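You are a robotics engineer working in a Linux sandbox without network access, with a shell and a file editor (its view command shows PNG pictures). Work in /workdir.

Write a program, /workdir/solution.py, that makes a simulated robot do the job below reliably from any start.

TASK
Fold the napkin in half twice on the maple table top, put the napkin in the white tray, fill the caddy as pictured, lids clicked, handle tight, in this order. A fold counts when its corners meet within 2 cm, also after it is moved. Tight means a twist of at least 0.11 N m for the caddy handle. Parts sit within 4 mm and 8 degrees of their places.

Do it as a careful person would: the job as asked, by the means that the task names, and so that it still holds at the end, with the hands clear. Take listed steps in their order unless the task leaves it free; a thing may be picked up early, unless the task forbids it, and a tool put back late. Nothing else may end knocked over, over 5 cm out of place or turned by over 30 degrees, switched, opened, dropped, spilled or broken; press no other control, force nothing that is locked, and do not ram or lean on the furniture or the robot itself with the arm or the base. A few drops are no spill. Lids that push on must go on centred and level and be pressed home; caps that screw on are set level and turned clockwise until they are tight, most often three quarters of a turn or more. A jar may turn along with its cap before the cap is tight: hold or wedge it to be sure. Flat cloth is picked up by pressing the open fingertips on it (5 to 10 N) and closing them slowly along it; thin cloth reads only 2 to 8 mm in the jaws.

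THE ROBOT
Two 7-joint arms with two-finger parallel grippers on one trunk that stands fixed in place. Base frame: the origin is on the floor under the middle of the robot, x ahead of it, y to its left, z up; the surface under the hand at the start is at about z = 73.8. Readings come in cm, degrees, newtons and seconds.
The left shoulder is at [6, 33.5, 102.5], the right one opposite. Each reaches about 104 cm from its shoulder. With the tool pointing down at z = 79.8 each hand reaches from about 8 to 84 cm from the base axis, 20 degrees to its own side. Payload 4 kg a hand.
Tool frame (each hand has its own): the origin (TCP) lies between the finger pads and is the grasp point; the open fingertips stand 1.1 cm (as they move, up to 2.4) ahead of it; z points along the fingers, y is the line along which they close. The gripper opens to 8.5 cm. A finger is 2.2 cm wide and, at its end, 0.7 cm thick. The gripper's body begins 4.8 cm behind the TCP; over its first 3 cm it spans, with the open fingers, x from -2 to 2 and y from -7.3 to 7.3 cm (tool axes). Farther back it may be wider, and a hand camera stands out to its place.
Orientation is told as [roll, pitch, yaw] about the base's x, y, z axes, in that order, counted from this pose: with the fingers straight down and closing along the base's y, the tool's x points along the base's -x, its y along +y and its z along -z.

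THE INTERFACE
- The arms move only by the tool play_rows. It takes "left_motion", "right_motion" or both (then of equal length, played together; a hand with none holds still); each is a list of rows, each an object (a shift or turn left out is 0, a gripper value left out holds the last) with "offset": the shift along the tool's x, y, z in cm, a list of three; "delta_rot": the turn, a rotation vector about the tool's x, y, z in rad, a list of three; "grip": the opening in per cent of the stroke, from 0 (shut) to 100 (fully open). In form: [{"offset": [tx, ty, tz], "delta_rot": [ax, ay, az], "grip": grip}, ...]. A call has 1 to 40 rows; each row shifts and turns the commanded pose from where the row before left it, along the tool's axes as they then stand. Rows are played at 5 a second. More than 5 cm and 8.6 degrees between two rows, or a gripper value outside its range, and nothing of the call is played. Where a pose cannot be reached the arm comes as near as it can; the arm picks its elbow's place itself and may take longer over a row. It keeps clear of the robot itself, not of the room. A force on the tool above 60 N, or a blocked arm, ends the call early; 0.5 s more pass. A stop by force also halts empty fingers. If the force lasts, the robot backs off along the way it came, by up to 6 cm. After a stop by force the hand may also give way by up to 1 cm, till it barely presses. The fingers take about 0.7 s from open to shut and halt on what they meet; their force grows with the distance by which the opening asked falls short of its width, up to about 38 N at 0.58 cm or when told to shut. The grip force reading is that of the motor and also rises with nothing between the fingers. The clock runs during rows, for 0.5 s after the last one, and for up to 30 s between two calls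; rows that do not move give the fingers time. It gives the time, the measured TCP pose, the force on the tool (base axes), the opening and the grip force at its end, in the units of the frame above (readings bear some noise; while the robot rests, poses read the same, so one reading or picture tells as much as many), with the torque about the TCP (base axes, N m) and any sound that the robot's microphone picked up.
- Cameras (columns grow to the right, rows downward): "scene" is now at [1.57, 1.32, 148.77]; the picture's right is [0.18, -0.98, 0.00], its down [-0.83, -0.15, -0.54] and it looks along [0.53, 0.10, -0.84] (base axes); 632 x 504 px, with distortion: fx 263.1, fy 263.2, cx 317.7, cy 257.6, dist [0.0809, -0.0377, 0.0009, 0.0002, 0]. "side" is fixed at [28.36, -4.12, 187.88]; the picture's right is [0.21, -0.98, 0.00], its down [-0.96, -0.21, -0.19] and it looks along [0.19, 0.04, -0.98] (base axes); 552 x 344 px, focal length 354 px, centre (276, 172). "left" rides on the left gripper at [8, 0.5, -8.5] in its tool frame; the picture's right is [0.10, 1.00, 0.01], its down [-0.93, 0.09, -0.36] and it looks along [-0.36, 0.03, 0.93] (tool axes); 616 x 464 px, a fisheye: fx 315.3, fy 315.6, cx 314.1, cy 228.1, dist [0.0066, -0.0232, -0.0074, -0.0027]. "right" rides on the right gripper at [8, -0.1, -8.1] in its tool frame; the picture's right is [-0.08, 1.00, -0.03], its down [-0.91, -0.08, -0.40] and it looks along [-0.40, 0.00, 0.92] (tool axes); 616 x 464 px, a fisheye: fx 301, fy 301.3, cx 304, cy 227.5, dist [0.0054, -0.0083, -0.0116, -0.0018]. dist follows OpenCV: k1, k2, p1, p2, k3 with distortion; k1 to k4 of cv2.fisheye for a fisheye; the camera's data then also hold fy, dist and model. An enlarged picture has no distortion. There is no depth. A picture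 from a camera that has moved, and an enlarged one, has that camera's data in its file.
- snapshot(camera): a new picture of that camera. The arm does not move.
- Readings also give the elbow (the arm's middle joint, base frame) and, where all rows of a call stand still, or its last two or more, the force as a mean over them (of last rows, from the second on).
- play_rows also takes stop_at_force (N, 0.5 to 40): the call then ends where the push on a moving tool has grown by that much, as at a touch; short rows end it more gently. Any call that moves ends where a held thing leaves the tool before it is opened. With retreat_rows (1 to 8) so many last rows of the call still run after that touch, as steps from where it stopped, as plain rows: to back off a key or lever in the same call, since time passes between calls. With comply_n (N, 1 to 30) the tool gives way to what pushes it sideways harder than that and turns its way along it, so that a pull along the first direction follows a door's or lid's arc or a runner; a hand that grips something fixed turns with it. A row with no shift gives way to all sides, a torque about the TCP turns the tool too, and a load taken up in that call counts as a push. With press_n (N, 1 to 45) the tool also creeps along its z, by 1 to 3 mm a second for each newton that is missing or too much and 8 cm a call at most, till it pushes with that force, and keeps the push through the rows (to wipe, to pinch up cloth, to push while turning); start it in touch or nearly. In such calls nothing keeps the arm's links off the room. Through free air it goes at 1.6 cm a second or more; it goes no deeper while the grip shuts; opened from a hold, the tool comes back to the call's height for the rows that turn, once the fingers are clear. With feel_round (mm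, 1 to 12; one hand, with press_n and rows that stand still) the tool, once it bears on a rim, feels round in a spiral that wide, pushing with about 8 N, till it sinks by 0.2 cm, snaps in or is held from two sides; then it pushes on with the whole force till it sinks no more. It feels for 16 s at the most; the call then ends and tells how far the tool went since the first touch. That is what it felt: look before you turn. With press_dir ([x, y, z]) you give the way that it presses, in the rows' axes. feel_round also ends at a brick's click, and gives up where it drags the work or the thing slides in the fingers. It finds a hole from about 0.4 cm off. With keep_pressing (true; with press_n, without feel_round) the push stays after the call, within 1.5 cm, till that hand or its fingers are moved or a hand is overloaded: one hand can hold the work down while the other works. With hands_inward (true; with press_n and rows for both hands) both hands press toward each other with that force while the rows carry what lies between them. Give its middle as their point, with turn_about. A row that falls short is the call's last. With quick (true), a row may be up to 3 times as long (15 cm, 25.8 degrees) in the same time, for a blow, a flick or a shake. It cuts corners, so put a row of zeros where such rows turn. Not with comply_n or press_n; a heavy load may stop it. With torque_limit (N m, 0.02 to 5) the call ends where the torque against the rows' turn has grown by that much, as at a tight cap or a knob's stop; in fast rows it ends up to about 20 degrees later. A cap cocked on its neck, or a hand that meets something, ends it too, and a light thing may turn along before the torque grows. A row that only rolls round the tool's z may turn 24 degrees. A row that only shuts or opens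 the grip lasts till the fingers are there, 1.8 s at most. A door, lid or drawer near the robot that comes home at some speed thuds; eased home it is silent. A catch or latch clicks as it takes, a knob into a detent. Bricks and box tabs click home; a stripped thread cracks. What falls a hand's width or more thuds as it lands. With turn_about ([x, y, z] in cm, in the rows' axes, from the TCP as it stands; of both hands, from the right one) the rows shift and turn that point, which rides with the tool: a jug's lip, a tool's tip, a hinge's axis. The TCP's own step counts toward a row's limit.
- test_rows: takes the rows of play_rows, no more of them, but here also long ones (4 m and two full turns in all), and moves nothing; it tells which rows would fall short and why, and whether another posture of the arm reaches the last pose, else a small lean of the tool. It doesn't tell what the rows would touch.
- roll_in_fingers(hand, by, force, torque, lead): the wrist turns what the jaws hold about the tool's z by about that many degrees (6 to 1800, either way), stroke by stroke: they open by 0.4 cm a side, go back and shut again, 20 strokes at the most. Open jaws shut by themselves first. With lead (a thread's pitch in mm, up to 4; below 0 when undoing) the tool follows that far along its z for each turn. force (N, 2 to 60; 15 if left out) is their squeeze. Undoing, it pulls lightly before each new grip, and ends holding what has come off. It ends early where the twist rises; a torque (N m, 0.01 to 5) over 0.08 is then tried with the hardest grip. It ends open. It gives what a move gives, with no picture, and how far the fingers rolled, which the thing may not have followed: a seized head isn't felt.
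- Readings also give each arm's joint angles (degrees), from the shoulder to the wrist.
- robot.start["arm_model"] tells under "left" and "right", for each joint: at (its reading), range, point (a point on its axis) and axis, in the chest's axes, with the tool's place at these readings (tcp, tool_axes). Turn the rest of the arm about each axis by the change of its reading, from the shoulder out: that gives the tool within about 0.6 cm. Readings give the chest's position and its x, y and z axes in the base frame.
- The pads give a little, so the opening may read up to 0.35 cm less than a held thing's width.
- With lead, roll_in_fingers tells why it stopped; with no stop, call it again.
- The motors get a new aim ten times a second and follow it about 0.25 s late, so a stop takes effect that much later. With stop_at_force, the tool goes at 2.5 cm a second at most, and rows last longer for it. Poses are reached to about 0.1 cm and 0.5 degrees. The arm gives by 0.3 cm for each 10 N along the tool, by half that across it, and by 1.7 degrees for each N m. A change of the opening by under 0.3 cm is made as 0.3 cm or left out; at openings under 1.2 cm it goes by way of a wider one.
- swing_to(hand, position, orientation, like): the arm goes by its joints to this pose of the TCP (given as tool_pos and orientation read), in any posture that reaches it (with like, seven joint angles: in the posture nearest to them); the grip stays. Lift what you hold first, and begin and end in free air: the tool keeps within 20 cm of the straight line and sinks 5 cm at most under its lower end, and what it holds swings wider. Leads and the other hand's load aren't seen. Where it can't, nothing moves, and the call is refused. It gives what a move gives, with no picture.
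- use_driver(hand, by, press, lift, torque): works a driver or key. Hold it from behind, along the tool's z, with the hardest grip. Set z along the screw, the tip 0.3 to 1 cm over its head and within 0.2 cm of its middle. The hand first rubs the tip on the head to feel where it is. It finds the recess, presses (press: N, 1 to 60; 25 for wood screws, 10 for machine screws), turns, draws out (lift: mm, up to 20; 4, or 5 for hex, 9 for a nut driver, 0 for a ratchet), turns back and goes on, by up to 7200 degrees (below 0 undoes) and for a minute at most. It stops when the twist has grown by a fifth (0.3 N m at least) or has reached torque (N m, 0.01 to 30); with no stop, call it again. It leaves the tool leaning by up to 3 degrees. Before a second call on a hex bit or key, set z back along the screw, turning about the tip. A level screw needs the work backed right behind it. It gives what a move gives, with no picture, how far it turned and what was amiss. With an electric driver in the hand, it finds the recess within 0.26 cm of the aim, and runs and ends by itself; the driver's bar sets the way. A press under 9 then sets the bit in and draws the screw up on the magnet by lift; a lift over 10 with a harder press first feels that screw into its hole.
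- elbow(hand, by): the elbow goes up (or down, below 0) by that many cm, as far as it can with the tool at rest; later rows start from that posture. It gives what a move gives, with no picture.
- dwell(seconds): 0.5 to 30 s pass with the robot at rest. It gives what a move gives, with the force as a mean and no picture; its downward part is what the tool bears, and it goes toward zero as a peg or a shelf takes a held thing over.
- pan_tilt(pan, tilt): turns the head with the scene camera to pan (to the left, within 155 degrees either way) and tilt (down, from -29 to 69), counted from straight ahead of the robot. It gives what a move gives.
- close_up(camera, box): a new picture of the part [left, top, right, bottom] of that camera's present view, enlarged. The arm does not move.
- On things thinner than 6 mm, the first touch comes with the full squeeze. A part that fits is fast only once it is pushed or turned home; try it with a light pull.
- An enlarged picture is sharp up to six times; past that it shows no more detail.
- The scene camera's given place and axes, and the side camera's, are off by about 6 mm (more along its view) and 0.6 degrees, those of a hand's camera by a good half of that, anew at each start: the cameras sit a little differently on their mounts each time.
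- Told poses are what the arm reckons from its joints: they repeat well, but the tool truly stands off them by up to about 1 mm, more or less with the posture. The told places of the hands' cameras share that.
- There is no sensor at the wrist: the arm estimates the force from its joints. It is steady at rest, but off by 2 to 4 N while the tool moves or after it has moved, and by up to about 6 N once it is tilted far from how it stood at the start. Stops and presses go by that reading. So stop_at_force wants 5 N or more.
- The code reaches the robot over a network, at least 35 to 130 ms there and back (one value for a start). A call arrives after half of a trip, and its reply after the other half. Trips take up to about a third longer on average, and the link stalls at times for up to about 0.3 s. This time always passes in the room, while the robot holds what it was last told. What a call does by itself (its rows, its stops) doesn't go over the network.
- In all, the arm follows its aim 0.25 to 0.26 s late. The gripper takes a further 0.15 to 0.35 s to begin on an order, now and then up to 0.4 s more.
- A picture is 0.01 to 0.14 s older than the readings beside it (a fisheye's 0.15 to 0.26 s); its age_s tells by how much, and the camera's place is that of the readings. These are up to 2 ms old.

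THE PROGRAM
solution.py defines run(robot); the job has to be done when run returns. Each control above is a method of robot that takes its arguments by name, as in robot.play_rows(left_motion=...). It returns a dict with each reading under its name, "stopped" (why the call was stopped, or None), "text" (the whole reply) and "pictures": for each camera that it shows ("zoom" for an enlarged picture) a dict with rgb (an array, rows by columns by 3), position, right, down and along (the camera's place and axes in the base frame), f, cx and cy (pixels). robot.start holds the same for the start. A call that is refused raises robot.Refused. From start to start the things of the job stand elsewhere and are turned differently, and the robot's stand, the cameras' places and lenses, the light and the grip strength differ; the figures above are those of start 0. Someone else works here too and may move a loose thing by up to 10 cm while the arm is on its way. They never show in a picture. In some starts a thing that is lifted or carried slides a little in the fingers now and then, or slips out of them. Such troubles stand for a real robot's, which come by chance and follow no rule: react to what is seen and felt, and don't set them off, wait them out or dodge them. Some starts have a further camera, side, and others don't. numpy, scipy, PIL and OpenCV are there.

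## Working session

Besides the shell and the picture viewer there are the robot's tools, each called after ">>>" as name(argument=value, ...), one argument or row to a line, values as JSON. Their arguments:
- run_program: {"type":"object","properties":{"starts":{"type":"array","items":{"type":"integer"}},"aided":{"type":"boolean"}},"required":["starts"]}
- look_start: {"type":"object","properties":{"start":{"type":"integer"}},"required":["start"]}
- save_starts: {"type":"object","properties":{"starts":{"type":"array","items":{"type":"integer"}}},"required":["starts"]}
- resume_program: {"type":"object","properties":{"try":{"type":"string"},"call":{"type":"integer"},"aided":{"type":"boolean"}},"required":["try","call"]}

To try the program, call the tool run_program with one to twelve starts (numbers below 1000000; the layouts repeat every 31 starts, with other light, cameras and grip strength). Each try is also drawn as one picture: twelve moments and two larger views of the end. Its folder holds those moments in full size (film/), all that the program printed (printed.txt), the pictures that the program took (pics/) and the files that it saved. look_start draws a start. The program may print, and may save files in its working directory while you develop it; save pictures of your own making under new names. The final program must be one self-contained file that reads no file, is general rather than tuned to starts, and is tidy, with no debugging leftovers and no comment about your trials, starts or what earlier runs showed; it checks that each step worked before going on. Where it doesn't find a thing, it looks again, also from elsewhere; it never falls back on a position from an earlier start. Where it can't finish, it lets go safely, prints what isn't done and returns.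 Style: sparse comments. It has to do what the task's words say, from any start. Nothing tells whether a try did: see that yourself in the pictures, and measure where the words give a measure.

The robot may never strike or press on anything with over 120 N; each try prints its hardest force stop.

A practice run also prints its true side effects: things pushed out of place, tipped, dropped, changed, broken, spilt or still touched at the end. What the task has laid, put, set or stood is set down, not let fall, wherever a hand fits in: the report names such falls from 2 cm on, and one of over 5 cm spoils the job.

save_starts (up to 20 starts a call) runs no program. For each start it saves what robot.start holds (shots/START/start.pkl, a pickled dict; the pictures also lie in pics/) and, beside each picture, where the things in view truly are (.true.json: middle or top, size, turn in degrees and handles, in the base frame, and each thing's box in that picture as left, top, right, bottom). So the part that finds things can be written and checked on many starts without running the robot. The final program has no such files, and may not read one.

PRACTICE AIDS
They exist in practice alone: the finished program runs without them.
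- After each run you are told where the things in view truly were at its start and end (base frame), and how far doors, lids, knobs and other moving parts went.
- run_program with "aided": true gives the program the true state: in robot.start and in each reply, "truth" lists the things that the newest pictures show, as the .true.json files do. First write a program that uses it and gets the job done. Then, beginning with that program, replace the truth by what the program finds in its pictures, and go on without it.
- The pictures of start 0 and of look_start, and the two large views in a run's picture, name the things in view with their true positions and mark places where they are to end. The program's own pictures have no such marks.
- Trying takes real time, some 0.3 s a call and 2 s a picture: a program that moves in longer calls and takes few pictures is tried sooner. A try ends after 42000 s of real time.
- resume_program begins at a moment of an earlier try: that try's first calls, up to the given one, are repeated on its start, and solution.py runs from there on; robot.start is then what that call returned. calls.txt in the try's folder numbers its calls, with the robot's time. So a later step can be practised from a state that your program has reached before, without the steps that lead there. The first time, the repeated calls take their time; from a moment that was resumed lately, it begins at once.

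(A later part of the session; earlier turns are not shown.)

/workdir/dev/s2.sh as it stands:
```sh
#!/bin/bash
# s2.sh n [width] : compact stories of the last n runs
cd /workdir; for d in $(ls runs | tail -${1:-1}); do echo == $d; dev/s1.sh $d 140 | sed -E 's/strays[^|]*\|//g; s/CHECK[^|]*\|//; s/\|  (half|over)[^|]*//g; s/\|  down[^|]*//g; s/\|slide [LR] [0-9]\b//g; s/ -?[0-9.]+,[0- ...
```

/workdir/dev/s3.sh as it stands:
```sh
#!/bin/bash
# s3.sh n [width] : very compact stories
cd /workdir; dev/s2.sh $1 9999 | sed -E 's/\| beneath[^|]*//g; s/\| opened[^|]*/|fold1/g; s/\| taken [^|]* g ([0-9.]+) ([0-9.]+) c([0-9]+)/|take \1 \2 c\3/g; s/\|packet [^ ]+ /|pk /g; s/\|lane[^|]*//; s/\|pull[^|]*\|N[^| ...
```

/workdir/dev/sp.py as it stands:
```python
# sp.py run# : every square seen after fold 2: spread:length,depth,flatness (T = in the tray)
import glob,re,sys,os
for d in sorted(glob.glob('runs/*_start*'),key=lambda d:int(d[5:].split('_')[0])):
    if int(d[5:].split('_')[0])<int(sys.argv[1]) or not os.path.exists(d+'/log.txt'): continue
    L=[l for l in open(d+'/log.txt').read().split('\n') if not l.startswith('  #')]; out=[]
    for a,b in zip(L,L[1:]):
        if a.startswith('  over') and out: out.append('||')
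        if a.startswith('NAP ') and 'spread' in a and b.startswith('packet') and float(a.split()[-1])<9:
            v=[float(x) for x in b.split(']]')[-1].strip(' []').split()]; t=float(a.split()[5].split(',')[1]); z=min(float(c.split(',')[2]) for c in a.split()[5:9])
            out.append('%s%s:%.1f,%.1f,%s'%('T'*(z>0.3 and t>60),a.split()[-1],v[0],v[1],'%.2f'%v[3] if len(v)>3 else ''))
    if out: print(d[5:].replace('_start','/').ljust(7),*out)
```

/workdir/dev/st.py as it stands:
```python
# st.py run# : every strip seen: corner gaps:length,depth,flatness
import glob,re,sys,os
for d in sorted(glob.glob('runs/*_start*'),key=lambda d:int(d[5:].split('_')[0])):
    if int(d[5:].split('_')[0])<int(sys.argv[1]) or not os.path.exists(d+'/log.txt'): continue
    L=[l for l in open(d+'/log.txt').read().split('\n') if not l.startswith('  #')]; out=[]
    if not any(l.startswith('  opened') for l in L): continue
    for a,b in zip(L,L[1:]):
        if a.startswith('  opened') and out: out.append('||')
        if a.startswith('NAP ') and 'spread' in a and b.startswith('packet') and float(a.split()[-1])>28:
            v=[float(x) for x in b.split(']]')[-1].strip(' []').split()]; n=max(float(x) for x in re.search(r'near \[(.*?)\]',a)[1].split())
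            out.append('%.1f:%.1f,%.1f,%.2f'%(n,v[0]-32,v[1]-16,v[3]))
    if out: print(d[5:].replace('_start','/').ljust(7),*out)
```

>>> run_program(
  starts=[146,154,129,136,125,126,128,131,134,135,138,153],
  aided=true,
)

```text
start 146: the program ran to its end; ended at 1254 s after 513 calls; force stops 0; side effects: none; picture: runs/148_start146/film.png
truly, at the start (base frame, cm): napkin middle [53.5, 55.5, 75.7], its own corners [[40.2, 59.1, 75.0], [48.0, 52.6, 73.5], [63.6, 58.4, 73.5], [53.5, 52.3, 79.0]], 19% lying open; maple table top top [30.8, 85.3, 73.5], turned -43.0 degrees; tray top [33.9, 77.5, 73.9], turned -31.0 degrees; sprinkle caddy middle [75.0, 35.0, 75.3], turned 18.0 degrees; pink sprinkle shaker middle [61.9, 29.0, 76.5], turned 169.0 degrees; blue sprinkle shaker middle [63.4, 13.0, 76.5], turned 124.0 degrees; yellow sprinkle shaker middle [66.4, 19.2, 76.5], turned -73.0 degrees; purple sprinkle shaker middle [79.8, 21.7, 76.5], turned 9.0 degrees; pink shaker lid middle [58.0, 21.4, 74.2], turned -133.0 degrees; blue shaker lid middle [89.2, 31.9, 74.2], turned 30.0 degrees; yellow shaker lid middle [53.6, 40.4, 74.2], turned 14.0 degrees; purple shaker lid middle [44.7, 37.8, 74.2], turned -176.0 degrees; caddy handle middle [74.0, 13.7, 74.9], turned -34.0 degrees; white tray middle [33.9, 77.5, 74.5], turned -31.0 degrees; caddy leaflet middle [80.7, 64.5, 86.7], turned -50.0 degrees
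truly, at the end (base frame, cm): napkin middle [52.1, 48.0, 73.7], its own corners [[65.2, 41.3, 74.3], [56.4, 27.4, 73.5], [30.3, 45.5, 73.5], [44.4, 64.7, 74.1]], 79% lying open; maple table top top [30.8, 85.3, 73.5], turned -43.0 degrees; tray top [33.9, 77.5, 73.9], turned -31.0 degrees; sprinkle caddy middle [75.0, 35.0, 75.3], turned 18.0 degrees; pink sprinkle shaker middle [62.8, 30.0, 76.5], turned 172.0 degrees; blue sprinkle shaker middle [63.4, 13.0, 76.5], turned 124.0 degrees; yellow sprinkle shaker middle [66.4, 19.2, 76.5], turned -73.0 degrees; purple sprinkle shaker middle [79.8, 21.7, 76.5], turned 9.0 degrees; pink shaker lid middle [58.0, 21.4, 74.2], turned -133.0 degrees; blue shaker lid middle [89.2, 31.9, 74.2], turned 30.0 degrees; yellow shaker lid middle [65.3, 24.7, 74.2], turned -40.0 degrees; purple shaker lid middle [72.4, 21.9, 74.2], turned -129.0 degrees; caddy handle middle [74.0, 13.7, 74.9], turned -34.0 degrees; white pack middle [2.9, 75.9, 74.5], turned -94.0 degrees; pink pack middle [0.6, 83.8, 74.5], turned -41.0 degrees; brown pack middle [9.2, 92.9, 74.5], turned -45.0 degrees

start 154: the program ran to its end; ended at 5 s after 1 calls; force stops 0; side effects: none; picture: runs/148_start154/film.png
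truly, at the start (base frame, cm): napkin middle [50.8, 47.1, 77.2], its own corners [[40.6, 48.2, 75.0], [46.3, 45.5, 75.0], [64.8, 47.0, 75.0], [46.3, 44.9, 75.1]], 24% lying open; maple table top top [32.9, 80.8, 75.0], turned -47.0 degrees; tray top [34.7, 68.3, 75.4], turned -26.0 degrees; sprinkle caddy middle [72.6, 34.2, 76.8], turned -56.0 degrees; pink sprinkle shaker middle [59.9, 29.0, 78.0], turned 37.0 degrees; blue sprinkle shaker middle [61.3, 22.6, 78.0], turned -154.0 degrees; yellow sprinkle shaker middle [54.8, 12.1, 78.0], turned 54.0 degrees; purple sprinkle shaker middle [40.5, 35.0, 78.0], turned 31.0 degrees; pink shaker lid middle [66.0, 5.3, 75.7], turned -77.0 degrees; blue shaker lid middle [42.0, 27.7, 75.7], turned 92.0 degrees; yellow shaker lid middle [55.9, 20.0, 75.7], turned -132.0 degrees; purple shaker lid middle [63.5, 13.8, 75.7], turned 139.0 degrees; caddy handle middle [80.2, 24.0, 76.4], turned -154.0 degrees; white tray middle [34.7, 68.3, 76.0], turned -26.0 degrees
truly, at the end (base frame, cm): napkin middle [50.8, 47.1, 77.2], its own corners [[40.6, 48.2, 75.0], [46.3, 45.5, 75.0], [64.8, 47.0, 75.0], [46.3, 44.9, 75.1]], 24% lying open; maple table top top [32.9, 80.8, 75.0], turned -47.0 degrees; tray top [34.7, 68.3, 75.4], turned -26.0 degrees; sprinkle caddy middle [72.6, 34.2, 76.8], turned -56.0 degrees; pink sprinkle shaker middle [59.9, 29.0, 78.0], turned 37.0 degrees; blue sprinkle shaker middle [61.3, 22.6, 78.0], turned -154.0 degrees; yellow sprinkle shaker middle [54.8, 12.1, 78.0], turned 54.0 degrees; purple sprinkle shaker middle [40.5, 35.0, 78.0], turned 31.0 degrees; pink shaker lid middle [66.0, 5.3, 75.7], turned -77.0 degrees; blue shaker lid middle [42.0, 27.7, 75.7], turned 92.0 degrees;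 yellow shaker lid middle [55.9, 20.0, 75.7], turned -132.0 degrees; purple shaker lid middle [63.5, 13.8, 75.7], turned 139.0 degrees; caddy handle middle [80.2, 24.0, 76.4], turned -154.0 degrees; white pack middle [5.8, 74.0, 76.0], turned -62.0 degrees; pink pack middle [2.7, 81.0, 76.0], turned -45.0 degrees; blue pack middle [21.3, 82.2, 76.0], turned 0.0 degrees

start 129: the program ran to its end; ended at 1234 s after 634 calls; force stops 0; side effects: none; picture: runs/148_start129/film.png
truly, at the start (base frame, cm): napkin middle [50.8, 9.5, 76.9], its own corners [[43.2, 17.7, 74.8], [47.5, 11.5, 74.9], [54.5, 6.5, 76.4], [47.1, 11.2, 74.8]], 20% lying open; maple table top top [56.5, 44.9, 74.7], turned -83.0 degrees; tray top [46.1, 32.6, 75.1], turned -79.0 degrees; sprinkle caddy middle [62.0, -17.8, 76.5], turned 108.0 degrees; pink sprinkle shaker middle [40.9, -37.2, 77.7], turned 108.0 degrees; blue sprinkle shaker middle [42.9, -29.1, 77.7], turned 47.0 degrees; yellow sprinkle shaker middle [40.1, 1.2, 77.7], turned -121.0 degrees; purple sprinkle shaker middle [50.1, -25.2, 77.7], turned 17.0 degrees; pink shaker lid middle [41.7, -5.7, 75.4], turned 75.0 degrees; blue shaker lid middle [39.0, -14.5, 75.4], turned 113.0 degrees; yellow shaker lid middle [48.1, -18.6, 75.4], turned -139.0 degrees; purple shaker lid middle [32.9, -15.1, 75.4], turned 52.0 degrees; caddy handle middle [66.2, -31.6, 76.1], turned -30.0 degrees; white tray middle [46.1, 32.6, 75.7], turned -79.0 degrees; caddy leaflet middle [82.1, -10.6, 88.0], turned -92.0 degrees; blue pack middle [52.3, 53.2, 75.8], turned -58.0 degrees
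truly, at the end (base frame, cm): napkin middle [46.4, 32.6, 75.5], its own corners [[53.2, 41.0, 75.8], [52.3, 41.3, 75.7], [52.6, 41.8, 75.2], [53.2, 40.6, 75.7]], 27% lying open; maple table top top [56.5, 44.9, 74.7], turned -83.0 degrees; tray top [46.1, 32.6, 75.1], turned -79.0 degrees; sprinkle caddy middle [62.2, -17.7, 76.5], turned 108.0 degrees; pink sprinkle shaker middle [66.6, -19.9, 78.5], turned 87.0 degrees; blue sprinkle shaker middle [64.5, -13.3, 78.5], turned 87.0 degrees; yellow sprinkle shaker middle [60.1, -22.0, 78.5], turned -123.0 degrees; purple sprinkle shaker middle [58.0, -15.5, 78.5], turned -23.0 degrees; pink shaker lid middle [66.6, -19.9, 81.5], turned 1.0 degrees; blue shaker lid middle [64.5, -13.3, 81.5], turned -150.0 degrees; yellow shaker lid middle [60.1, -22.0, 81.5], turned 162.0 degrees; purple shaker lid middle [58.0, -15.5, 81.5], turned 109.0 degrees; caddy handle middle [62.2, -17.7, 81.7], turned 93.0 degrees; white pack middle [27.0, 53.1, 75.8], turned -126.0 degrees; pink pack middle [32.4, 63.2, 75.8], turned -81.0 degrees; brown pack middle [44.8, 64.7, 75.8], turned -85.0 degrees

start 136: the program ran to its end; ended at 1168 s after 635 calls; force stops 0; side effects: none; picture: runs/148_start136/film.png
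truly, at the start (base frame, cm): napkin middle [60.8, 19.6, 75.2], its own corners [[55.5, 32.3, 75.4], [55.8, 21.4, 73.1], [70.3, 8.2, 75.1], [55.5, 24.1, 75.5]], 23% lying open; maple table top top [63.3, 58.2, 73.0], turned -84.0 degrees; tray top [52.5, 42.8, 73.4], turned -91.0 degrees; sprinkle caddy middle [64.3, -6.5, 74.8], turned -101.0 degrees; pink sprinkle shaker middle [48.3, -6.1, 76.0], turned -70.0 degrees; blue sprinkle shaker middle [42.8, -18.5, 76.0], turned -139.0 degrees; yellow sprinkle shaker middle [50.1, 3.6, 76.0], turned 167.0 degrees; purple sprinkle shaker middle [53.1, -11.7, 76.0], turned -133.0 degrees; pink shaker lid middle [46.1, 9.1, 73.7], turned -165.0 degrees; blue shaker lid middle [42.8, -1.0, 73.7], turned -75.0 degrees; yellow shaker lid middle [42.0, -9.2, 73.7], turned -93.0 degrees; purple shaker lid middle [65.4, -19.2, 73.7], turned -77.0 degrees; caddy handle middle [52.0, -23.2, 74.4], turned -102.0 degrees; white tray middle [52.5, 42.8, 74.0], turned -91.0 degrees; caddy leaflet middle [86.6, 12.1, 86.3], turned -71.0 degrees
truly, at the end (base frame, cm): napkin middle [53.0, 42.8, 73.7], its own corners [[60.3, 50.8, 73.7], [59.6, 51.0, 73.9], [60.8, 50.8, 73.5], [60.8, 50.5, 73.6]], 27% lying open; maple table top top [63.3, 58.2, 73.0], turned -84.0 degrees; tray top [52.8, 42.9, 73.4], turned -91.0 degrees; sprinkle caddy middle [64.5, -6.3, 74.8], turned -101.0 degrees; pink sprinkle shaker middle [61.8, -2.3, 76.8], turned 167.0 degrees; blue sprinkle shaker middle [60.6, -9.0, 76.8], turned -139.0 degrees; yellow sprinkle shaker middle [68.5, -3.5, 76.8], turned 113.0 degrees; purple sprinkle shaker middle [67.3, -10.2, 76.8], turned -180.0 degrees; pink shaker lid middle [61.8, -2.3, 79.8], turned 71.0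 degrees; blue shaker lid middle [60.6, -9.0, 79.8], turned -159.0 degrees; yellow shaker lid middle [68.5, -3.5, 79.8], turned -107.0 degrees; purple shaker lid middle [67.3, -10.2, 79.8], turned -157.0 degrees; caddy handle middle [64.5, -6.3, 80.0], turned 65.0 degrees; white pack middle [37.4, 67.8, 74.1], turned -101.0 degrees; pink pack middle [39.4, 76.6, 74.1], turned -82.0 degrees; brown pack middle [51.8, 78.0, 74.1], turned -86.0 degrees

start 125: the program ran to its end; ended at 1593 s after 791 calls; force stops 0; side effects: none; picture: runs/148_start125/film.png
truly, at the start (base frame, cm): napkin middle [63.9, -0.4, 75.9], its own corners [[58.6, 10.7, 75.1], [60.0, 0.9, 73.8], [73.7, -12.7, 73.8], [60.1, 2.1, 78.3]], 24% lying open; maple table top top [70.2, 36.9, 73.8], turned -86.0 degrees; tray top [52.3, 21.0, 74.2], turned -86.0 degrees; sprinkle caddy middle [68.5, -27.4, 75.6], turned -76.0 degrees; pink sprinkle shaker middle [52.5, -36.3, 76.8], turned -155.0 degrees; blue sprinkle shaker middle [65.2, -43.6, 76.8], turned 96.0 degrees; yellow sprinkle shaker middle [68.3, -38.2, 76.8], turned 20.0 degrees; purple sprinkle shaker middle [46.1, -35.5, 76.8], turned -93.0 degrees; pink shaker lid middle [56.2, -18.3, 74.5], turned -105.0 degrees; blue shaker lid middle [56.6, -32.8, 74.5], turned -85.0 degrees; yellow shaker lid middle [56.5, -9.4, 74.5], turned 60.0 degrees; purple shaker lid middle [43.2, -9.7, 74.5], turned 173.0 degrees; caddy handle middle [76.4, -39.6, 75.2], turned 22.0 degrees; white tray middle [52.3, 21.0, 74.8], turned -86.0 degrees; blue pack middle [59.2, 43.2, 74.8], turned -71.0 degrees
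truly, at the end (base frame, cm): napkin middle [53.1, 21.2, 74.5], its own corners [[60.4, 29.2, 74.4], [59.6, 29.6, 75.2], [60.5, 29.5, 74.2], [60.4, 29.0, 74.3]], 26% lying open; maple table top top [70.2, 36.9, 73.8], turned -86.0 degrees; tray top [52.6, 21.5, 74.2], turned -87.0 degrees; sprinkle caddy middle [68.7, -27.3, 75.6], turned -75.0 degrees; pink sprinkle shaker middle [64.6, -24.8, 77.6], turned -175.0 degrees; blue sprinkle shaker middle [66.3, -31.5, 77.6], turned 146.0 degrees; yellow sprinkle shaker middle [71.2, -23.2, 77.6], turned 161.0 degrees; purple sprinkle shaker middle [73.0, -29.8, 77.6], turned -110.0 degrees; pink shaker lid middle [64.6, -24.8, 80.6], turned 167.0 degrees; blue shaker lid middle [66.3, -31.5, 80.6], turned -35.0 degrees; yellow shaker lid middle [71.2, -23.2, 80.6], turned 163.0 degrees; purple shaker lid middle [73.0, -29.8, 80.6], turned 107.0 degrees; caddy handle middle [68.7, -27.3, 80.8], turned 89.0 degrees; white pack middle [41.5, 45.3, 74.8], turned -61.0 degrees; pink pack middle [47.1, 56.3, 74.8], turned -84.0 degrees; pink pretzel box left front ear middle [43.6, 70.1, 73.9], turned to -0.0 degrees (shut 90.0, open 0.0)
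truly, parts that move: pink pretzel box left front ear turns from 90 (shut) to 0 (open) degrees: -0 at the start, -0 to -0 on the way, -0 at the end

start 126: the program ran to its end; ended at 1325 s after 722 calls; force stops 0; side effects: none; picture: runs/148_start126/film.png
truly, at the start (base frame, cm): napkin middle [61.0, 0.1, 75.4], its own corners [[48.8, 4.3, 73.1], [56.3, 0.7, 73.1], [73.1, 1.4, 73.1], [55.2, 0.3, 78.6]], 21% lying open; maple table top top [68.7, 38.9, 73.0], turned -83.0 degrees; tray top [66.0, 29.1, 73.4], turned -122.0 degrees; sprinkle caddy middle [68.1, -23.0, 74.8], turned -84.0 degrees; pink sprinkle shaker middle [45.2, -22.7, 76.0], turned -102.0 degrees; blue sprinkle shaker middle [57.3, -37.1, 76.0], turned -180.0 degrees; yellow sprinkle shaker middle [72.4, -34.2, 76.0], turned -162.0 degrees; purple sprinkle shaker middle [53.8, -32.0, 76.0], turned 42.0 degrees; pink shaker lid middle [62.8, -41.1, 73.7], turned 45.0 degrees; blue shaker lid middle [51.3, -41.9, 73.7], turned -72.0 degrees; yellow shaker lid middle [79.3, -39.9, 73.7], turned -125.0 degrees; purple shaker lid middle [58.6, -12.7, 73.7], turned 17.0 degrees; caddy handle middle [77.9, -22.4, 74.4], turned 101.0 degrees; white tray middle [66.0, 29.1, 74.0], turned -122.0 degrees; white pack middle [45.2, 42.4, 74.0], turned -113.0 degrees
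truly, at the end (base frame, cm): napkin middle [67.1, 29.8, 73.7], its own corners [[64.8, 40.0, 73.6], [64.2, 40.5, 73.5], [63.3, 40.0, 73.7], [64.5, 40.0, 73.5]], 27% lying open; maple table top top [68.7, 38.9, 73.0], turned -83.0 degrees; tray top [66.1, 29.2, 73.4], turned -122.0 degrees; sprinkle caddy middle [68.3, -23.0, 74.8], turned -84.0 degrees; pink sprinkle shaker middle [64.6, -20.0, 76.8], turned -156.0 degrees; blue sprinkle shaker middle [65.3, -26.8, 76.8], turned -140.0 degrees; yellow sprinkle shaker middle [71.3, -19.3, 76.8], turned -172.0 degrees; purple sprinkle shaker middle [72.1, -26.0, 76.8], turned 63.0 degrees; pink shaker lid middle [64.6, -20.0, 79.8], turned 14.0 degrees; blue shaker lid middle [65.3, -26.8, 79.8], turned -12.0 degrees; yellow shaker lid middle [71.3, -19.3, 79.8], turned -85.0 degrees; purple shaker lid middle [72.1, -26.0, 79.8], turned 93.0 degrees; caddy handle middle [68.3, -23.0, 80.0], turned 55.0 degrees; pink pack middle [44.7, 57.2, 74.0], turned -81.0 degrees; white pack middle [45.2, 42.4, 74.0], turned -113.0 degrees; pink pretzel box left front ear middle [40.6, 70.8, 73.1], turned to -0.0 degrees (shut 90.0, open 0.0)
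truly, parts that move: pink pretzel box left front ear turns from 90 (shut) to 0 (open) degrees: -0 at the start, -0 to -0 on the way, -0 at the end

start 128: the program ran to its end; ended at 1023 s after 581 calls; force stops 0; side effects: none; picture: runs/148_start128/film.png
truly, at the start (base frame, cm): napkin middle [60.5, -7.7, 77.1], its own corners [[59.4, 5.2, 76.4], [56.6, -3.8, 75.0], [70.0, -18.1, 75.0], [56.6, -7.2, 77.3]], 22% lying open; maple table top top [73.9, 27.3, 75.0], turned -94.0 degrees; tray top [54.9, 19.1, 75.4], turned -87.0 degrees; sprinkle caddy middle [61.1, -32.4, 76.8], turned -84.0 degrees; pink sprinkle shaker middle [60.9, -46.1, 78.0], turned 173.0 degrees; blue sprinkle shaker middle [71.9, -46.3, 78.0], turned -165.0 degrees; yellow sprinkle shaker middle [43.3, -36.5, 78.0], turned -168.0 degrees; purple sprinkle shaker middle [47.9, -48.3, 78.0], turned 100.0 degrees; pink shaker lid middle [36.2, -31.5, 75.7], turned 95.0 degrees; blue shaker lid middle [54.4, -50.7, 75.7], turned 52.0 degrees; yellow shaker lid middle [41.5, -42.3, 75.7], turned -55.0 degrees; purple shaker lid middle [51.3, -10.6, 75.7], turned -59.0 degrees; caddy handle middle [45.1, -25.3, 76.4], turned 67.0 degrees; white tray middle [54.9, 19.1, 76.0], turned -87.0 degrees
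truly, at the end (base frame, cm): napkin middle [55.6, 19.4, 75.7], its own corners [[63.1, 27.4, 75.5], [62.8, 27.2, 75.5], [63.1, 27.0, 75.4], [62.0, 28.0, 76.3]], 27% lying open; maple table top top [73.9, 27.3, 75.0], turned -94.0 degrees; tray top [55.4, 19.3, 75.4], turned -85.0 degrees; sprinkle caddy middle [61.1, -32.3, 76.8], turned -83.0 degrees; pink sprinkle shaker middle [57.4, -29.3, 78.8], turned 153.0 degrees; blue sprinkle shaker middle [58.2, -36.1, 78.8], turned -125.0 degrees; yellow sprinkle shaker middle [64.1, -28.5, 78.8], turned -80.0 degrees; purple sprinkle shaker middle [64.8, -35.2, 78.8], turned 70.0 degrees; pink shaker lid middle [57.4, -29.3, 81.8], turned 21.0 degrees; blue shaker lid middle [58.2, -36.1, 81.8], turned 141.0 degrees; yellow shaker lid middle [64.1, -28.5, 81.8], turned 3.0 degrees; purple shaker lid middle [64.8, -35.2, 81.8], turned -113.0 degrees; caddy handle middle [61.1, -32.3, 82.0], turned 89.0 degrees; pink pack middle [53.7, 49.8, 76.0], turned -92.0 degrees; white pack middle [49.6, 39.6, 76.0], turned -101.0 degrees; pink pretzel box left front ear middle [52.1, 63.9, 75.1], turned to -0.0 degrees (shut 90.0, open 0.0)
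truly, parts that move: pink pretzel box left front ear turns from 90 (shut) to 0 (open) degrees: -0 at the start, -0 to -0 on the way, -0 at the end

start 131: the program ran to its end; ended at 1226 s after 551 calls; force stops 0; side effects: none; picture: runs/148_start131/film.png
truly, at the start (base frame, cm): napkin middle [62.1, 10.3, 76.3], its own corners [[54.6, 20.6, 76.2], [55.0, 15.0, 74.3], [72.4, 1.6, 74.3], [59.5, 12.2, 76.0]], 23% lying open; maple table top top [75.5, 46.8, 74.3], turned -93.0 degrees; tray top [72.0, 38.0, 74.7], turned -57.0 degrees; sprinkle caddy middle [70.0, -15.1, 76.1], turned -103.0 degrees; pink sprinkle shaker middle [43.8, -13.6, 77.3], turned -107.0 degrees; blue sprinkle shaker middle [47.4, -31.3, 77.3], turned -66.0 degrees; yellow sprinkle shaker middle [44.4, -27.1, 77.3], turned 166.0 degrees; purple sprinkle shaker middle [59.3, -11.6, 77.3], turned -17.0 degrees; pink shaker lid middle [55.0, 5.2, 75.0], turned 157.0 degrees; blue shaker lid middle [76.4, -27.6, 75.0], turned -99.0 degrees; yellow shaker lid middle [43.8, 5.4, 75.0], turned -162.0 degrees; purple shaker lid middle [52.5, -9.5, 75.0], turned -175.0 degrees; caddy handle middle [59.4, -26.5, 75.7], turned 99.0 degrees
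truly, at the end (base frame, cm): napkin middle [47.5, -5.1, 74.6], its own corners [[39.8, -12.5, 74.5], [40.3, -13.3, 74.5], [40.6, -13.2, 74.4], [40.3, -13.5, 74.3]], 27% lying open; maple table top top [75.5, 46.8, 74.3], turned -93.0 degrees; tray top [72.4, 38.2, 74.7], turned -56.0 degrees; sprinkle caddy middle [71.3, -15.6, 76.1], turned -108.0 degrees; pink sprinkle shaker middle [51.9, -25.6, 77.3], turned -121.0 degrees; blue sprinkle shaker middle [47.4, -31.3, 77.3], turned -66.0 degrees; yellow sprinkle shaker middle [44.4, -27.1, 77.3], turned 166.0 degrees; purple sprinkle shaker middle [64.0, -24.4, 77.3], turned -8.0 degrees; pink shaker lid middle [72.6, -31.9, 75.0], turned 164.0 degrees; blue shaker lid middle [76.4, -27.6, 75.0], turned -99.0 degrees; yellow shaker lid middle [67.6, -29.6, 75.0], turned 164.0 degrees; purple shaker lid middle [47.1, -21.5, 75.0], turned -98.0 degrees; caddy handle middle [59.4, -26.5, 75.7], turned 99.0 degrees; white pack middle [51.6, 60.1, 75.3], turned -107.0 degrees; pink pack middle [55.0, 68.9, 75.3], turned -91.0 degrees

start 134: the program ran to its end; ended at 1140 s after 585 calls; force stops 0; side effects: none; picture: runs/148_start134/film.png
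truly, at the start (base frame, cm): napkin middle [68.8, -8.8, 75.7], its own corners [[61.9, 1.9, 75.6], [64.6, -6.7, 73.7], [78.7, -19.7, 73.7], [65.1, -6.8, 75.7]], 23% lying open; maple table top top [83.1, 25.6, 73.7], turned -96.0 degrees; tray top [60.8, 21.1, 74.1], turned -92.0 degrees; sprinkle caddy middle [69.2, -35.9, 75.5], turned -104.0 degrees; pink sprinkle shaker middle [61.4, -45.9, 76.7], turned -124.0 degrees; blue sprinkle shaker middle [56.6, -35.7, 76.7], turned 127.0 degrees; yellow sprinkle shaker middle [75.1, -51.6, 76.7], turned 141.0 degrees; purple sprinkle shaker middle [54.7, -18.9, 76.7], turned 3.0 degrees; pink shaker lid middle [59.6, -29.8, 74.4], turned -126.0 degrees; blue shaker lid middle [47.3, -36.3, 74.4], turned 156.0 degrees; yellow shaker lid middle [44.3, -48.3, 74.4], turned -97.0 degrees; purple shaker lid middle [56.1, -50.3, 74.4], turned 48.0 degrees; caddy handle middle [66.8, -53.4, 75.1], turned -138.0 degrees; white tray middle [60.8, 21.1, 74.7], turned -92.0 degrees
truly, at the end (base frame, cm): napkin middle [61.8, 21.4, 74.4], its own corners [[69.9, 28.8, 74.2], [69.7, 29.0, 74.3], [69.4, 28.9, 74.4], [69.6, 28.1, 74.6]], 26% lying open; maple table top top [83.1, 25.6, 73.7], turned -96.0 degrees; tray top [60.8, 21.1, 74.1], turned -91.0 degrees; sprinkle caddy middle [69.4, -35.9, 75.5], turned -104.0 degrees; pink sprinkle shaker middle [67.0, -31.7, 77.5], turned 166.0 degrees; blue sprinkle shaker middle [65.3, -38.3, 77.5], turned 143.0 degrees; yellow sprinkle shaker middle [73.6, -33.4, 77.5], turned -179.0 degrees; purple sprinkle shaker middle [71.9, -40.1, 77.5], turned -63.0 degrees; pink shaker lid middle [67.0, -31.7, 80.5], turned 137.0 degrees; blue shaker lid middle [65.3, -38.3, 80.5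], turned -174.0 degrees; yellow shaker lid middle [73.6, -33.4, 80.5], turned -48.0 degrees; purple shaker lid middle [71.9, -40.1, 80.5], turned -2.0 degrees; caddy handle middle [69.4, -35.9, 80.7], turned 81.0 degrees; white pack middle [58.4, 43.1, 74.7], turned -96.0 degrees; pink pack middle [63.8, 48.8, 74.7], turned -94.0 degrees; pink pretzel box left front ear middle [62.9, 63.0, 73.8], turned to -0.0 degrees (shut 90.0, open 0.0)
truly, parts that move: pink pretzel box left front ear turns from 90 (shut) to 0 (open) degrees: -0 at the start, -0 to -0 on the way, -0 at the end

start 135: the program ran to its end; ended at 1047 s after 559 calls; force stops 0; side effects: none; picture: runs/148_start135/film.png
truly, at the start (base frame, cm): napkin middle [59.6, 5.0, 75.5], its own corners [[49.0, 8.6, 73.1], [54.5, 4.8, 73.1], [72.4, 5.4, 73.1], [56.3, 4.6, 78.2]], 22% lying open; maple table top top [69.0, 41.6, 73.1], turned -87.0 degrees; tray top [55.0, 30.3, 73.5], turned -113.0 degrees; sprinkle caddy middle [69.5, -20.1, 74.9], turned -74.0 degrees; pink sprinkle shaker middle [72.9, -30.4, 76.1], turned 167.0 degrees; blue sprinkle shaker middle [51.1, -6.8, 76.1], turned -68.0 degrees; yellow sprinkle shaker middle [40.5, -28.3, 76.1], turned -61.0 degrees; purple sprinkle shaker middle [54.7, -28.5, 76.1], turned 0.0 degrees; pink shaker lid middle [56.8, -38.9, 73.8], turned -20.0 degrees; blue shaker lid middle [46.1, -25.1, 73.8], turned -59.0 degrees; yellow shaker lid middle [47.0, -15.9, 73.8], turned 125.0 degrees; purple shaker lid middle [59.2, -12.4, 73.8], turned 132.0 degrees; caddy handle middle [76.5, -37.6, 74.5], turned 173.0 degrees; white tray middle [55.0, 30.3, 74.1], turned -113.0 degrees
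truly, at the end (base frame, cm): napkin middle [55.9, 31.1, 73.8], its own corners [[50.5, 40.7, 73.6], [51.5, 40.4, 73.5], [51.9, 40.7, 73.6], [50.5, 41.1, 73.5]], 27% lying open; maple table top top [69.0, 41.6, 73.1], turned -87.0 degrees; tray top [55.0, 30.3, 73.5], turned -113.0 degrees; sprinkle caddy middle [69.7, -20.1, 74.9], turned -74.0 degrees; pink sprinkle shaker middle [65.5, -17.8, 76.9], turned -163.0 degrees; blue sprinkle shaker middle [67.5, -24.3, 76.9], turned -35.0 degrees; yellow sprinkle shaker middle [72.1, -15.9, 76.9], turned -19.0 degrees; purple sprinkle shaker middle [74.0, -22.4, 76.9], turned -40.0 degrees; pink shaker lid middle [65.5, -17.8, 79.9], turned -50.0 degrees; blue shaker lid middle [67.5, -24.3, 79.9], turned -19.0 degrees; yellow shaker lid middle [72.1, -15.9, 79.9], turned 158.0 degrees; purple shaker lid middle [74.0, -22.4, 79.9], turned 135.0 degrees; caddy handle middle [69.7, -20.1, 80.1], turned 99.0 degrees; white pack middle [45.6, 49.7, 74.1], turned -144.0 degrees; pink pack middle [46.4, 61.5, 74.1], turned -85.0 degrees; pink pretzel box left front ear middle [43.2, 75.4, 73.2], turned to -0.0 degrees (shut 90.0, open 0.0)
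truly, parts that move: pink pretzel box left front ear turns from 90 (shut) to 0 (open) degrees: -0 at the start, -0 to -0 on the way, -0 at the end

start 138: the program ran to its end; ended at 1609 s after 809 calls; force stops 0; side effects: none; picture: runs/148_start138/film.png
truly, at the start (base frame, cm): napkin middle [66.9, -11.5, 75.6], its own corners [[63.3, 0.6, 74.2], [60.5, -7.8, 73.9], [77.6, -22.3, 73.4], [62.7, -8.1, 76.2]], 23% lying open; maple table top top [85.1, 27.9, 73.4], turned -97.0 degrees; tray top [80.6, 12.8, 73.8], turned -103.0 degrees; sprinkle caddy middle [72.2, -33.7, 75.2], turned -34.0 degrees; pink sprinkle shaker middle [71.6, -48.4, 76.4], turned 104.0 degrees; blue sprinkle shaker middle [57.8, -39.7, 76.4], turned 136.0 degrees; yellow sprinkle shaker middle [60.1, -14.9, 76.4], turned -113.0 degrees; purple sprinkle shaker middle [77.6, -47.3, 76.4], turned -99.0 degrees; pink shaker lid middle [49.5, -18.4, 74.1], turned -92.0 degrees; blue shaker lid middle [46.3, -45.8, 74.1], turned -87.0 degrees; yellow shaker lid middle [53.9, -48.9, 74.1], turned -75.0 degrees; purple shaker lid middle [45.6, -33.1, 74.1], turned -54.0 degrees; caddy handle middle [62.3, -47.5, 74.8], turned -121.0 degrees
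truly, at the end (base frame, cm): napkin middle [81.8, 12.5, 74.0], its own corners [[92.0, 16.8, 73.8], [91.8, 17.1, 74.0], [91.6, 16.8, 74.2], [91.5, 16.3, 74.5]], 26% lying open; maple table top top [85.1, 27.9, 73.4], turned -97.0 degrees; tray top [80.6, 12.8, 73.8], turned -103.0 degrees; sprinkle caddy middle [72.0, -33.7, 75.2], turned -42.0 degrees; pink sprinkle shaker middle [67.3, -33.9, 77.2], turned 124.0 degrees; blue sprinkle shaker middle [72.3, -38.4, 77.2], turned 57.0 degrees; yellow sprinkle shaker middle [71.8, -28.9, 77.2], turned -39.0 degrees; purple sprinkle shaker middle [76.9, -33.4, 77.2], turned -90.0 degrees; pink shaker lid middle [67.3, -33.9, 80.2], turned -58.0 degrees; blue shaker lid middle [72.3, -38.4, 80.2], turned 12.0 degrees; yellow shaker lid middle [71.8, -28.9, 80.2], turned 25.0 degrees; purple shaker lid middle [76.9, -33.4, 80.2], turned -55.0 degrees; caddy handle middle [72.0, -33.7, 80.4], turned -23.0 degrees; pink pack middle [66.0, 51.3, 74.4], turned -95.0 degrees; white pack middle [64.9, 42.5, 74.4], turned -100.0 degrees

start 153: the program ran to its end; ended at 1233 s after 532 calls; force stops 0; side effects: none; picture: runs/148_start153/film.png
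truly, at the start (base frame, cm): napkin middle [48.3, 6.0, 75.9], its own corners [[44.6, 18.7, 75.2], [42.5, 8.9, 73.8], [57.5, -2.0, 73.8], [43.6, 9.2, 78.1]], 21% lying open; maple table top top [60.6, 42.9, 73.8], turned -93.0 degrees; tray top [55.7, 34.8, 74.1], turned -122.0 degrees; sprinkle caddy middle [51.9, -22.0, 75.5], turned -96.0 degrees; pink sprinkle shaker middle [33.8, -16.0, 76.7], turned 10.0 degrees; blue sprinkle shaker middle [39.4, -23.1, 76.7], turned 50.0 degrees; yellow sprinkle shaker middle [27.3, 1.8, 76.7], turned -50.0 degrees; purple sprinkle shaker middle [41.0, -36.0, 76.7], turned -99.0 degrees; pink shaker lid middle [37.1, 4.9, 74.5], turned 48.0 degrees; blue shaker lid middle [55.6, -33.0, 74.5], turned -99.0 degrees; yellow shaker lid middle [34.6, -10.1, 74.5], turned -133.0 degrees; purple shaker lid middle [30.5, -22.2, 74.5], turned 132.0 degrees; caddy handle middle [29.9, -31.8, 75.1], turned 25.0 degrees; caddy leaflet middle [75.0, -10.0, 87.0], turned -91.0 degrees
truly, at the end (base frame, cm): napkin middle [42.3, 2.0, 74.0], its own corners [[50.1, 19.1, 75.1], [44.0, -11.5, 74.1], [28.9, -14.8, 73.8], [27.1, 17.1, 74.1]], 76% lying open; maple table top top [60.6, 42.9, 73.8], turned -93.0 degrees; tray top [55.7, 34.8, 74.1], turned -122.0 degrees; sprinkle caddy middle [52.0, -22.2, 75.5], turned -96.0 degrees; pink sprinkle shaker middle [48.1, -33.3, 76.7], turned -2.0 degrees; blue sprinkle shaker middle [39.4, -23.1, 76.7], turned 50.0 degrees; yellow sprinkle shaker middle [39.2, -29.8, 76.7], turned -53.0 degrees; purple sprinkle shaker middle [41.0, -36.0, 76.7], turned -99.0 degrees; pink shaker lid middle [62.0, -35.0, 74.5], turned -15.0 degrees; blue shaker lid middle [55.6, -33.0, 74.5], turned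 -99.0 degrees; yellow shaker lid middle [35.9, -34.8, 74.5], turned -166.0 degrees; purple shaker lid middle [30.5, -22.2, 74.5], turned 132.0 degrees; caddy handle middle [30.0, -32.0, 75.1], turned -63.0 degrees; white pack middle [36.7, 57.6, 74.8], turned -116.0 degrees; pink pack middle [40.0, 65.0, 74.8], turned -91.0 degrees; pink pretzel box left front ear middle [38.3, 79.1, 73.8], turned to -0.0 degrees (shut 90.0, open 0.0)
truly, parts that move: pink pretzel box left front ear turns from 90 (shut) to 0 (open) degrees: -0 at the start, -0 to -0 on the way, -0 at the end
```

```bash
cd /workdir && python3 dev/sp.py 148 | sed 's/0\./\./g' | cut -c1-200; python3 dev/st.py 148 | sed 's/0\./\./g'; for d in runs/148_*; do echo -n "${d#*start}: "; grep -h -E "^NAPKIN|^END|^lid|Error" $d/log.txt | cut -c1-110 | tr '\n' '|'; echo; done
```

```text
148/126 1.2:16.7,16.9,.83 1.3:17.2,16.9,.86 T1.5:15.7,15.6,.80
148/125 1.5:16.5,17.4,.86 2.1:16.8,17.1,.85 T1.3:15.7,15.6,.81
148/138 1.6:16.6,16.9,.70 1.6:17.1,17.7,.71 || 1.1:16.5,17.2,.81 1.4:16.6,16.7,.88 T1.0:16.4,16.7,.73
148/129 1.4:16.4,17.1,.85 1.8:16.5,16.9,.88 T1.4:15.7,15.5,.86
148/135 1.1:16.5,17.0,.81 1.1:17.0,16.9,.82 T1.5:15.6,16.8,.83
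148/136 1.4:16.2,16.9,.87 1.7:16.5,16.9,.89 T1.3:16.2,15.4,.87
148/128 1.3:16.5,16.6,.84 1.5:16.7,16.5,.88 T1.7:15.8,15.3,.86
148/131 1.1:16.6,16.9,.88
148/134 1.0:16.5,17.3,.81 1.1:16.5,16.6,.79 T1.0:16.6,16.7,.80
148/126 .4:-.1,.3,.89 .8:-.2,.3,.87
148/125 1.9:-.1,.5,.86 1.8:.0,.6,.87 1.4:.2,.6,.87
148/138 1.3:.0,.5,.83 .9:.0,.5,.81 || .9:-.3,.6,.85 .7:-.2,.7,.79 .7:.0,.5,.83 .7:.2,.5,.83
148/129 1.8:-.3,.4,.86 1.9:-.2,.4,.85 1.9:-.3,.4,.87
148/135 .5:.1,.2,.88 .5:.1,.3,.88 .5:.3,.3,.88 .6:.2,.2,.88 .5:-.0,.3,.89 .6:.1,.2,.89 .5:.2,.2,.89
148/136 .6:-.2,.1,.85 .5:-.1,.3,.85 .6:-.3,.4,.84 .6:-.2,.5,.84
148/128 .4:-.1,.3,.89 .5:.0,.3,.91
148/131 .9:.1,.3,.86 .6:.1,.4,.85 .8:.1,.5,.86 || .9:-.8,.4,.81 .8:-.8,.6,.79
148/134 .9:-.4,.5,.79 || .7:-.1,.6,.82 .7:-.1,.6,.82
148/153 2.2:.0,.3,.90 2.4:-.2,.3,.90 2.0:.2,.4,.90 1.6:.1,.4,.90 1.5:.2,.4,.89
125: NAPKIN DONE 1150.2|lid 34 -0.14 -0.14|lid 34 -0.11 -0.09|lid 24 -0.07 -0.14|lid 24 -0.11 -0.12|END caddy 0.2 1 H 0.00/7.0 S 0.12/3.8 0.17/3.8 0.04/3.8 0.12/3.8 L 0.12/6.8 0.17/6.8 0.04/6.8 0.12/6.8|
126: NAPKIN DONE 860.0|lid 24 -0.07 -0.09|lid 24 -0.1 -0.1|lid 24 -0.12 -0.14|lid 24 -0.13 -0.14|END caddy 0.2 0 H 0.00/7.0 S 0.05/3.8 0.07/3.8 0.07/3.8 0.05/3.8 L 0.05/6.8 0.07/6.8 0.07/6.8 0.05/6.8|
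128: NAPKIN DONE 573.3|lid 24 -0.12 -0.12|lid 34 -0.14 -0.15|lid 24 -0.13 -0.13|lid 24 -0.11 -0.12|END caddy 0.1 1 H 0.00/7.0 S 0.04/3.8 0.11/3.8 0.06/3.8 0.10/3.8 L 0.04/6.8 0.11/6.8 0.06/6.8 0.10/6.8|
129: NAPKIN DONE 807.2|lid 34 -0.14 -0.15|lid 24 -0.12 -0.13|lid 34 -0.14 -0.14|lid 24 -0.13 -0.14|END caddy 0.2 0 H 0.00/7.0 S 0.08/3.8 0.09/3.8 0.16/3.8 0.12/3.8 L 0.08/6.8 0.09/6.8 0.16/6.8 0.12/6.8|
131: NAPKIN FAILED the napkin does not lie folded in the tray|
134: NAPKIN DONE 706.1|lid 24 -0.13 -0.14|lid 34 -0.11 -0.11|lid 34 -0.12 -0.13|lid 34 -0.14 -0.14|END caddy 0.2 0 H 0.00/7.0 S 0.08/3.8 0.08/3.8 0.08/3.8 0.11/3.8 L 0.08/6.8 0.08/6.8 0.08/6.8 0.11/6.8|
135: NAPKIN DONE 615.4|lid 24 -0.12 -0.13|lid 24 -0.13 -0.15|lid 24 -0.13 -0.13|lid 24 -0.12 -0.13|END caddy 0.2 0 H 0.00/7.0 S 0.07/3.8 0.10/3.8 0.13/3.8 0.03/3.8 L 0.07/6.8 0.10/6.8 0.13/6.8 0.03/6.8|
136: NAPKIN DONE 580.7|lid 24 -0.12 -0.15|lid 34 -0.13 -0.12|lid 34 -0.11 -0.13|lid 24 -0.16 -0.17|END caddy 0.3 0 H 0.00/7.0 S 0.11/3.8 0.14/3.8 0.09/3.8 0.02/3.8 L 0.11/6.8 0.14/6.8 0.09/6.8 0.02/6.8|
138: NAPKIN DONE 1166.2|lid 24 -0.1 -0.12|lid 24 -0.06 -0.04|lid 34 -0.1 -0.1|lid 34 -0.12 -0.12|END caddy 0.2 -8 H 0.00/7.0 S 0.05/3.8 0.11/3.8 0.11/3.8 0.11/3.8 L 0.05/6.8 0.11/6.8 0.11/6.8 0.11/6.8|
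146: NAPKIN FAILED the napkin does not lie folded in the tray|
153: NAPKIN FAILED the napkin does not lie folded in the tray|
154: AttributeError: 'NoneType' object has no attribute 'z'|
```

```bash
cd /workdir && cut -c1-420 runs/148_start154/log.txt | grep -v "^    [~^]"; dev/s3.sh 12 2600 | awk '/== 148_start(146|153|131)/{p=1;print;next} /==/{p=0} p'
```

```text
  #1 play_rows  r3.3 t5.1 L [3.29, 67.96, 106.96] [0.0, -0.1, -85.3] F[0.5, -0.8, 0.3] g8.52 j[18, -20, 94, 98, 20, 82, -22] R [38.98, -44.53, 106.98] [-0.3, 0.2, 160.7] F[-1.4, -1.6, -1.5] g8.52 j[1, 5, 23, 97, -2, 78, 3] 
Traceback (most recent call last):
  File "solution.py", line 2931, in run
    try: f(dev_bot(robot))
         ~^^^^^^^^^^^^^^^^
  File "solution.py", line 3005, in run
    site.explore(); site.feel_table(); site.calibrate(); check(site); snapshot(site)
  File "solution.py", line 998, in explore
    self.park()
  File "solution.py", line 991, in park
    self.unwind(arm, *self.parking(arm))
  File "solution.py", line 972, in unwind
    arm.move(arm.within_reach(at(arm.pos, max(arm.pos[2], self.level(30))), arm.axes))
                                                          ~~~~~~~~~~^^^^
  File "solution.py", line 874, in level
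    return self.table.z + height
           ^^^^^^^^^^^^
AttributeError: 'NoneType' object has no attribute 'z'

== 148_start131
N0 0.23|Tu L 51 61|To L 41 185|L0.76 1:.3 2:.3|R0.52|str 40.9/1.5 3:.28|L0.64|str 30.9/2.6 4:.84 5:.84 6:.89|L0.6|str 30.1/0.7 7:.86|len 26.59 26.44 8:.9|L0.71|str 31.5/1.7 9:.87|lengths 26.5 span 31.5 side 16.51 -15.93|Tu L 51 13 10:.75|fold1 11:.5,0.9,0.9|pk 32.08 16.3 515.7 0.86 12:.6,0.6,0.6|pk 32.09 16.38 525.69 0.85 13:.5,0.8,0.8|pk 32.06 16.53 528.21 0.86|take 0.24 6.01 c223|fold2 15:.25 spr 9.1|pk 15.54 16.91 257.96 0.46|L0.69 16:.33 spr 27.2|R0.28|str 25.6/3.9 17:.22 spr 28.3 18:.33 spr 29.0|L0.8 19:.37 spr 27.8|R0.24|str 22.2/3.8 20:.4|L0.6|str 31.1/2.8 21:.27|R0.0 22:.28|R0.43|str 31.0/1.2 23:.39|L0.64|str 31.3/1.0 24:.26|R0.64|str 28.2/2.7 25:.65 26:.65 27:.67|L0.6 28:.5 29:.43|R0.24|str 41.0/1.3 30:.4|L0.2|str 31.8/2.5 31:.75 32:.8|L0.6|str 31.5/1.0 33:.82|lengths 26.15 span 31.5 side 15.78 -16.21|Tu L 53 12 34:.74|fold1 35:.9,0.9,0.5|pk 31.23 16.45 523.24 0.81 36:.8,0.8,0.5|pk 31.24 16.61 526.48 0.79|take 0.2 6.03 c533|fold2 38:.27 spr 1.1|pk 16.58 16.93 279.9 0.88|NAPKIN FAILED the napkin does not lie folded in the tray|
== 148_start146
N0 0.19|Tu R 31 66|To L 53 229|L0.66 1:.17|R0.2|carried L,0.1,0,R,1.7,1|str 24.8/0.6 2:.23|L0.23|str 25.0/3.2 3:.36|R0.2|carried L,0.1,0,R,1.6,1|str 40.4/5.6 4:.28|L0.23|str 26.5/1.9 5:.45 6:.49|L0.47 7:.32 8:.3|R0.2|str 40.7/2.0 9:.32|L0.55|str 30.5/3.2 10:.78 11:.78 12:.82|L0.35 13:.51 14:.42|R0.0 15:.38|R0.2|carried L,0.1,0,R,2.2,1|str 38.6/2.1 16:.42|L0.47|str 30.7/3.0 17:.75 18:.75 19:.81|L0.62 20:.43 21:.31|R0.16|str 38.9/4.4 22:.41|R0.51|carried L,0.1,0,R,1.6,1|str 30.1/3.6 23:.79 24:.78 25:.86|L0.47 26:.35 27:.27|R0.16|carried L,0.0,0,R,1.8,2|str 38.2/3.9 28:.39|R0.62|carried L,0.1,0,R,1.9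,1|str 29.5/1.5 29:.79 30:.78 31:.82|L0.55|carried L,0.6,0,R,2.0,1|str 30.2/1.3 32:.8|len 26.35 22.47 33:.82|L0.39 34:.47 35:.37|R0.2|carried L,0.1,0,R,1.8,1|str 40.2/5.0 36:.38|L0.51|str 30.3/2.3 37:.79 38:.79 39:.83|L0.2|carried L,0.5,0,R,1.9,1|str 29.4/0.9 40:.74|len 24.23 19.83 41:.79|NAPKIN FAILED the napkin does not lie folded in the tray|
== 148_start153
N0 0.21|Tu L 69 88|To L 61 231|L0.2 1:.39|R0.36|str 36.3/2.4 2:.32|L0.48|str 27.1/2.3 3:.67 4:.68 5:.7|L0.6 6:.35 7:.28|R0.2|str 35.0/3.1 8:.56|L0.16|str 32.0/1.9 9:.75 10:.74 11:.79|L0.4|str 31.5/0.9 12:.85|len 26.77 26.4|Tu L 69 40 13:.76|fold1|N14 2.2,1.,1.|pk 32.05 16.31 505.91 0.9 |N15 2.4,1.,1.|pk 31.76 16.32 516.98 0.9 |N16 2.,1.,1.|pk 32.23 16.38 527.76 0.9 |N17 1.6,0.9,0.9|pk 32.09 16.42 527.62 0.9 |N18 1.5,1.,1.|pk 32.19 16.43 527.92 0.89|take 0.24 5.96 c267|fold2 20:.26|pk 17.09 16.61 275.06 0.48|R1.0 21:.24|L0.44|str 26.7/3.5 22:.21 spr 23.2|L0.28|str 26.9/2.8 23:.21|R0.6|str 20.8/3.2 24:.36 spr 30.8|R0.44|str 28.1/2.7 25:.28 spr 30.8|L0.4|str 24.2/2.4 26:.22 27:.27|R0.2 28:.34 29:.3|L0.6|str 34.3/1.1 30:.28|R0.0 31:.35|R0.2|str 31.6/3.6 32:.59 33:.63|L0.56 34:.43 35:.39|R0.24|str 40.3/8.6 36:.41|L0.6|str 30.0/2.2 37:.74 38:.74 39:.76|NAPKIN FAILED the napkin does not lie folded in the tray|
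```

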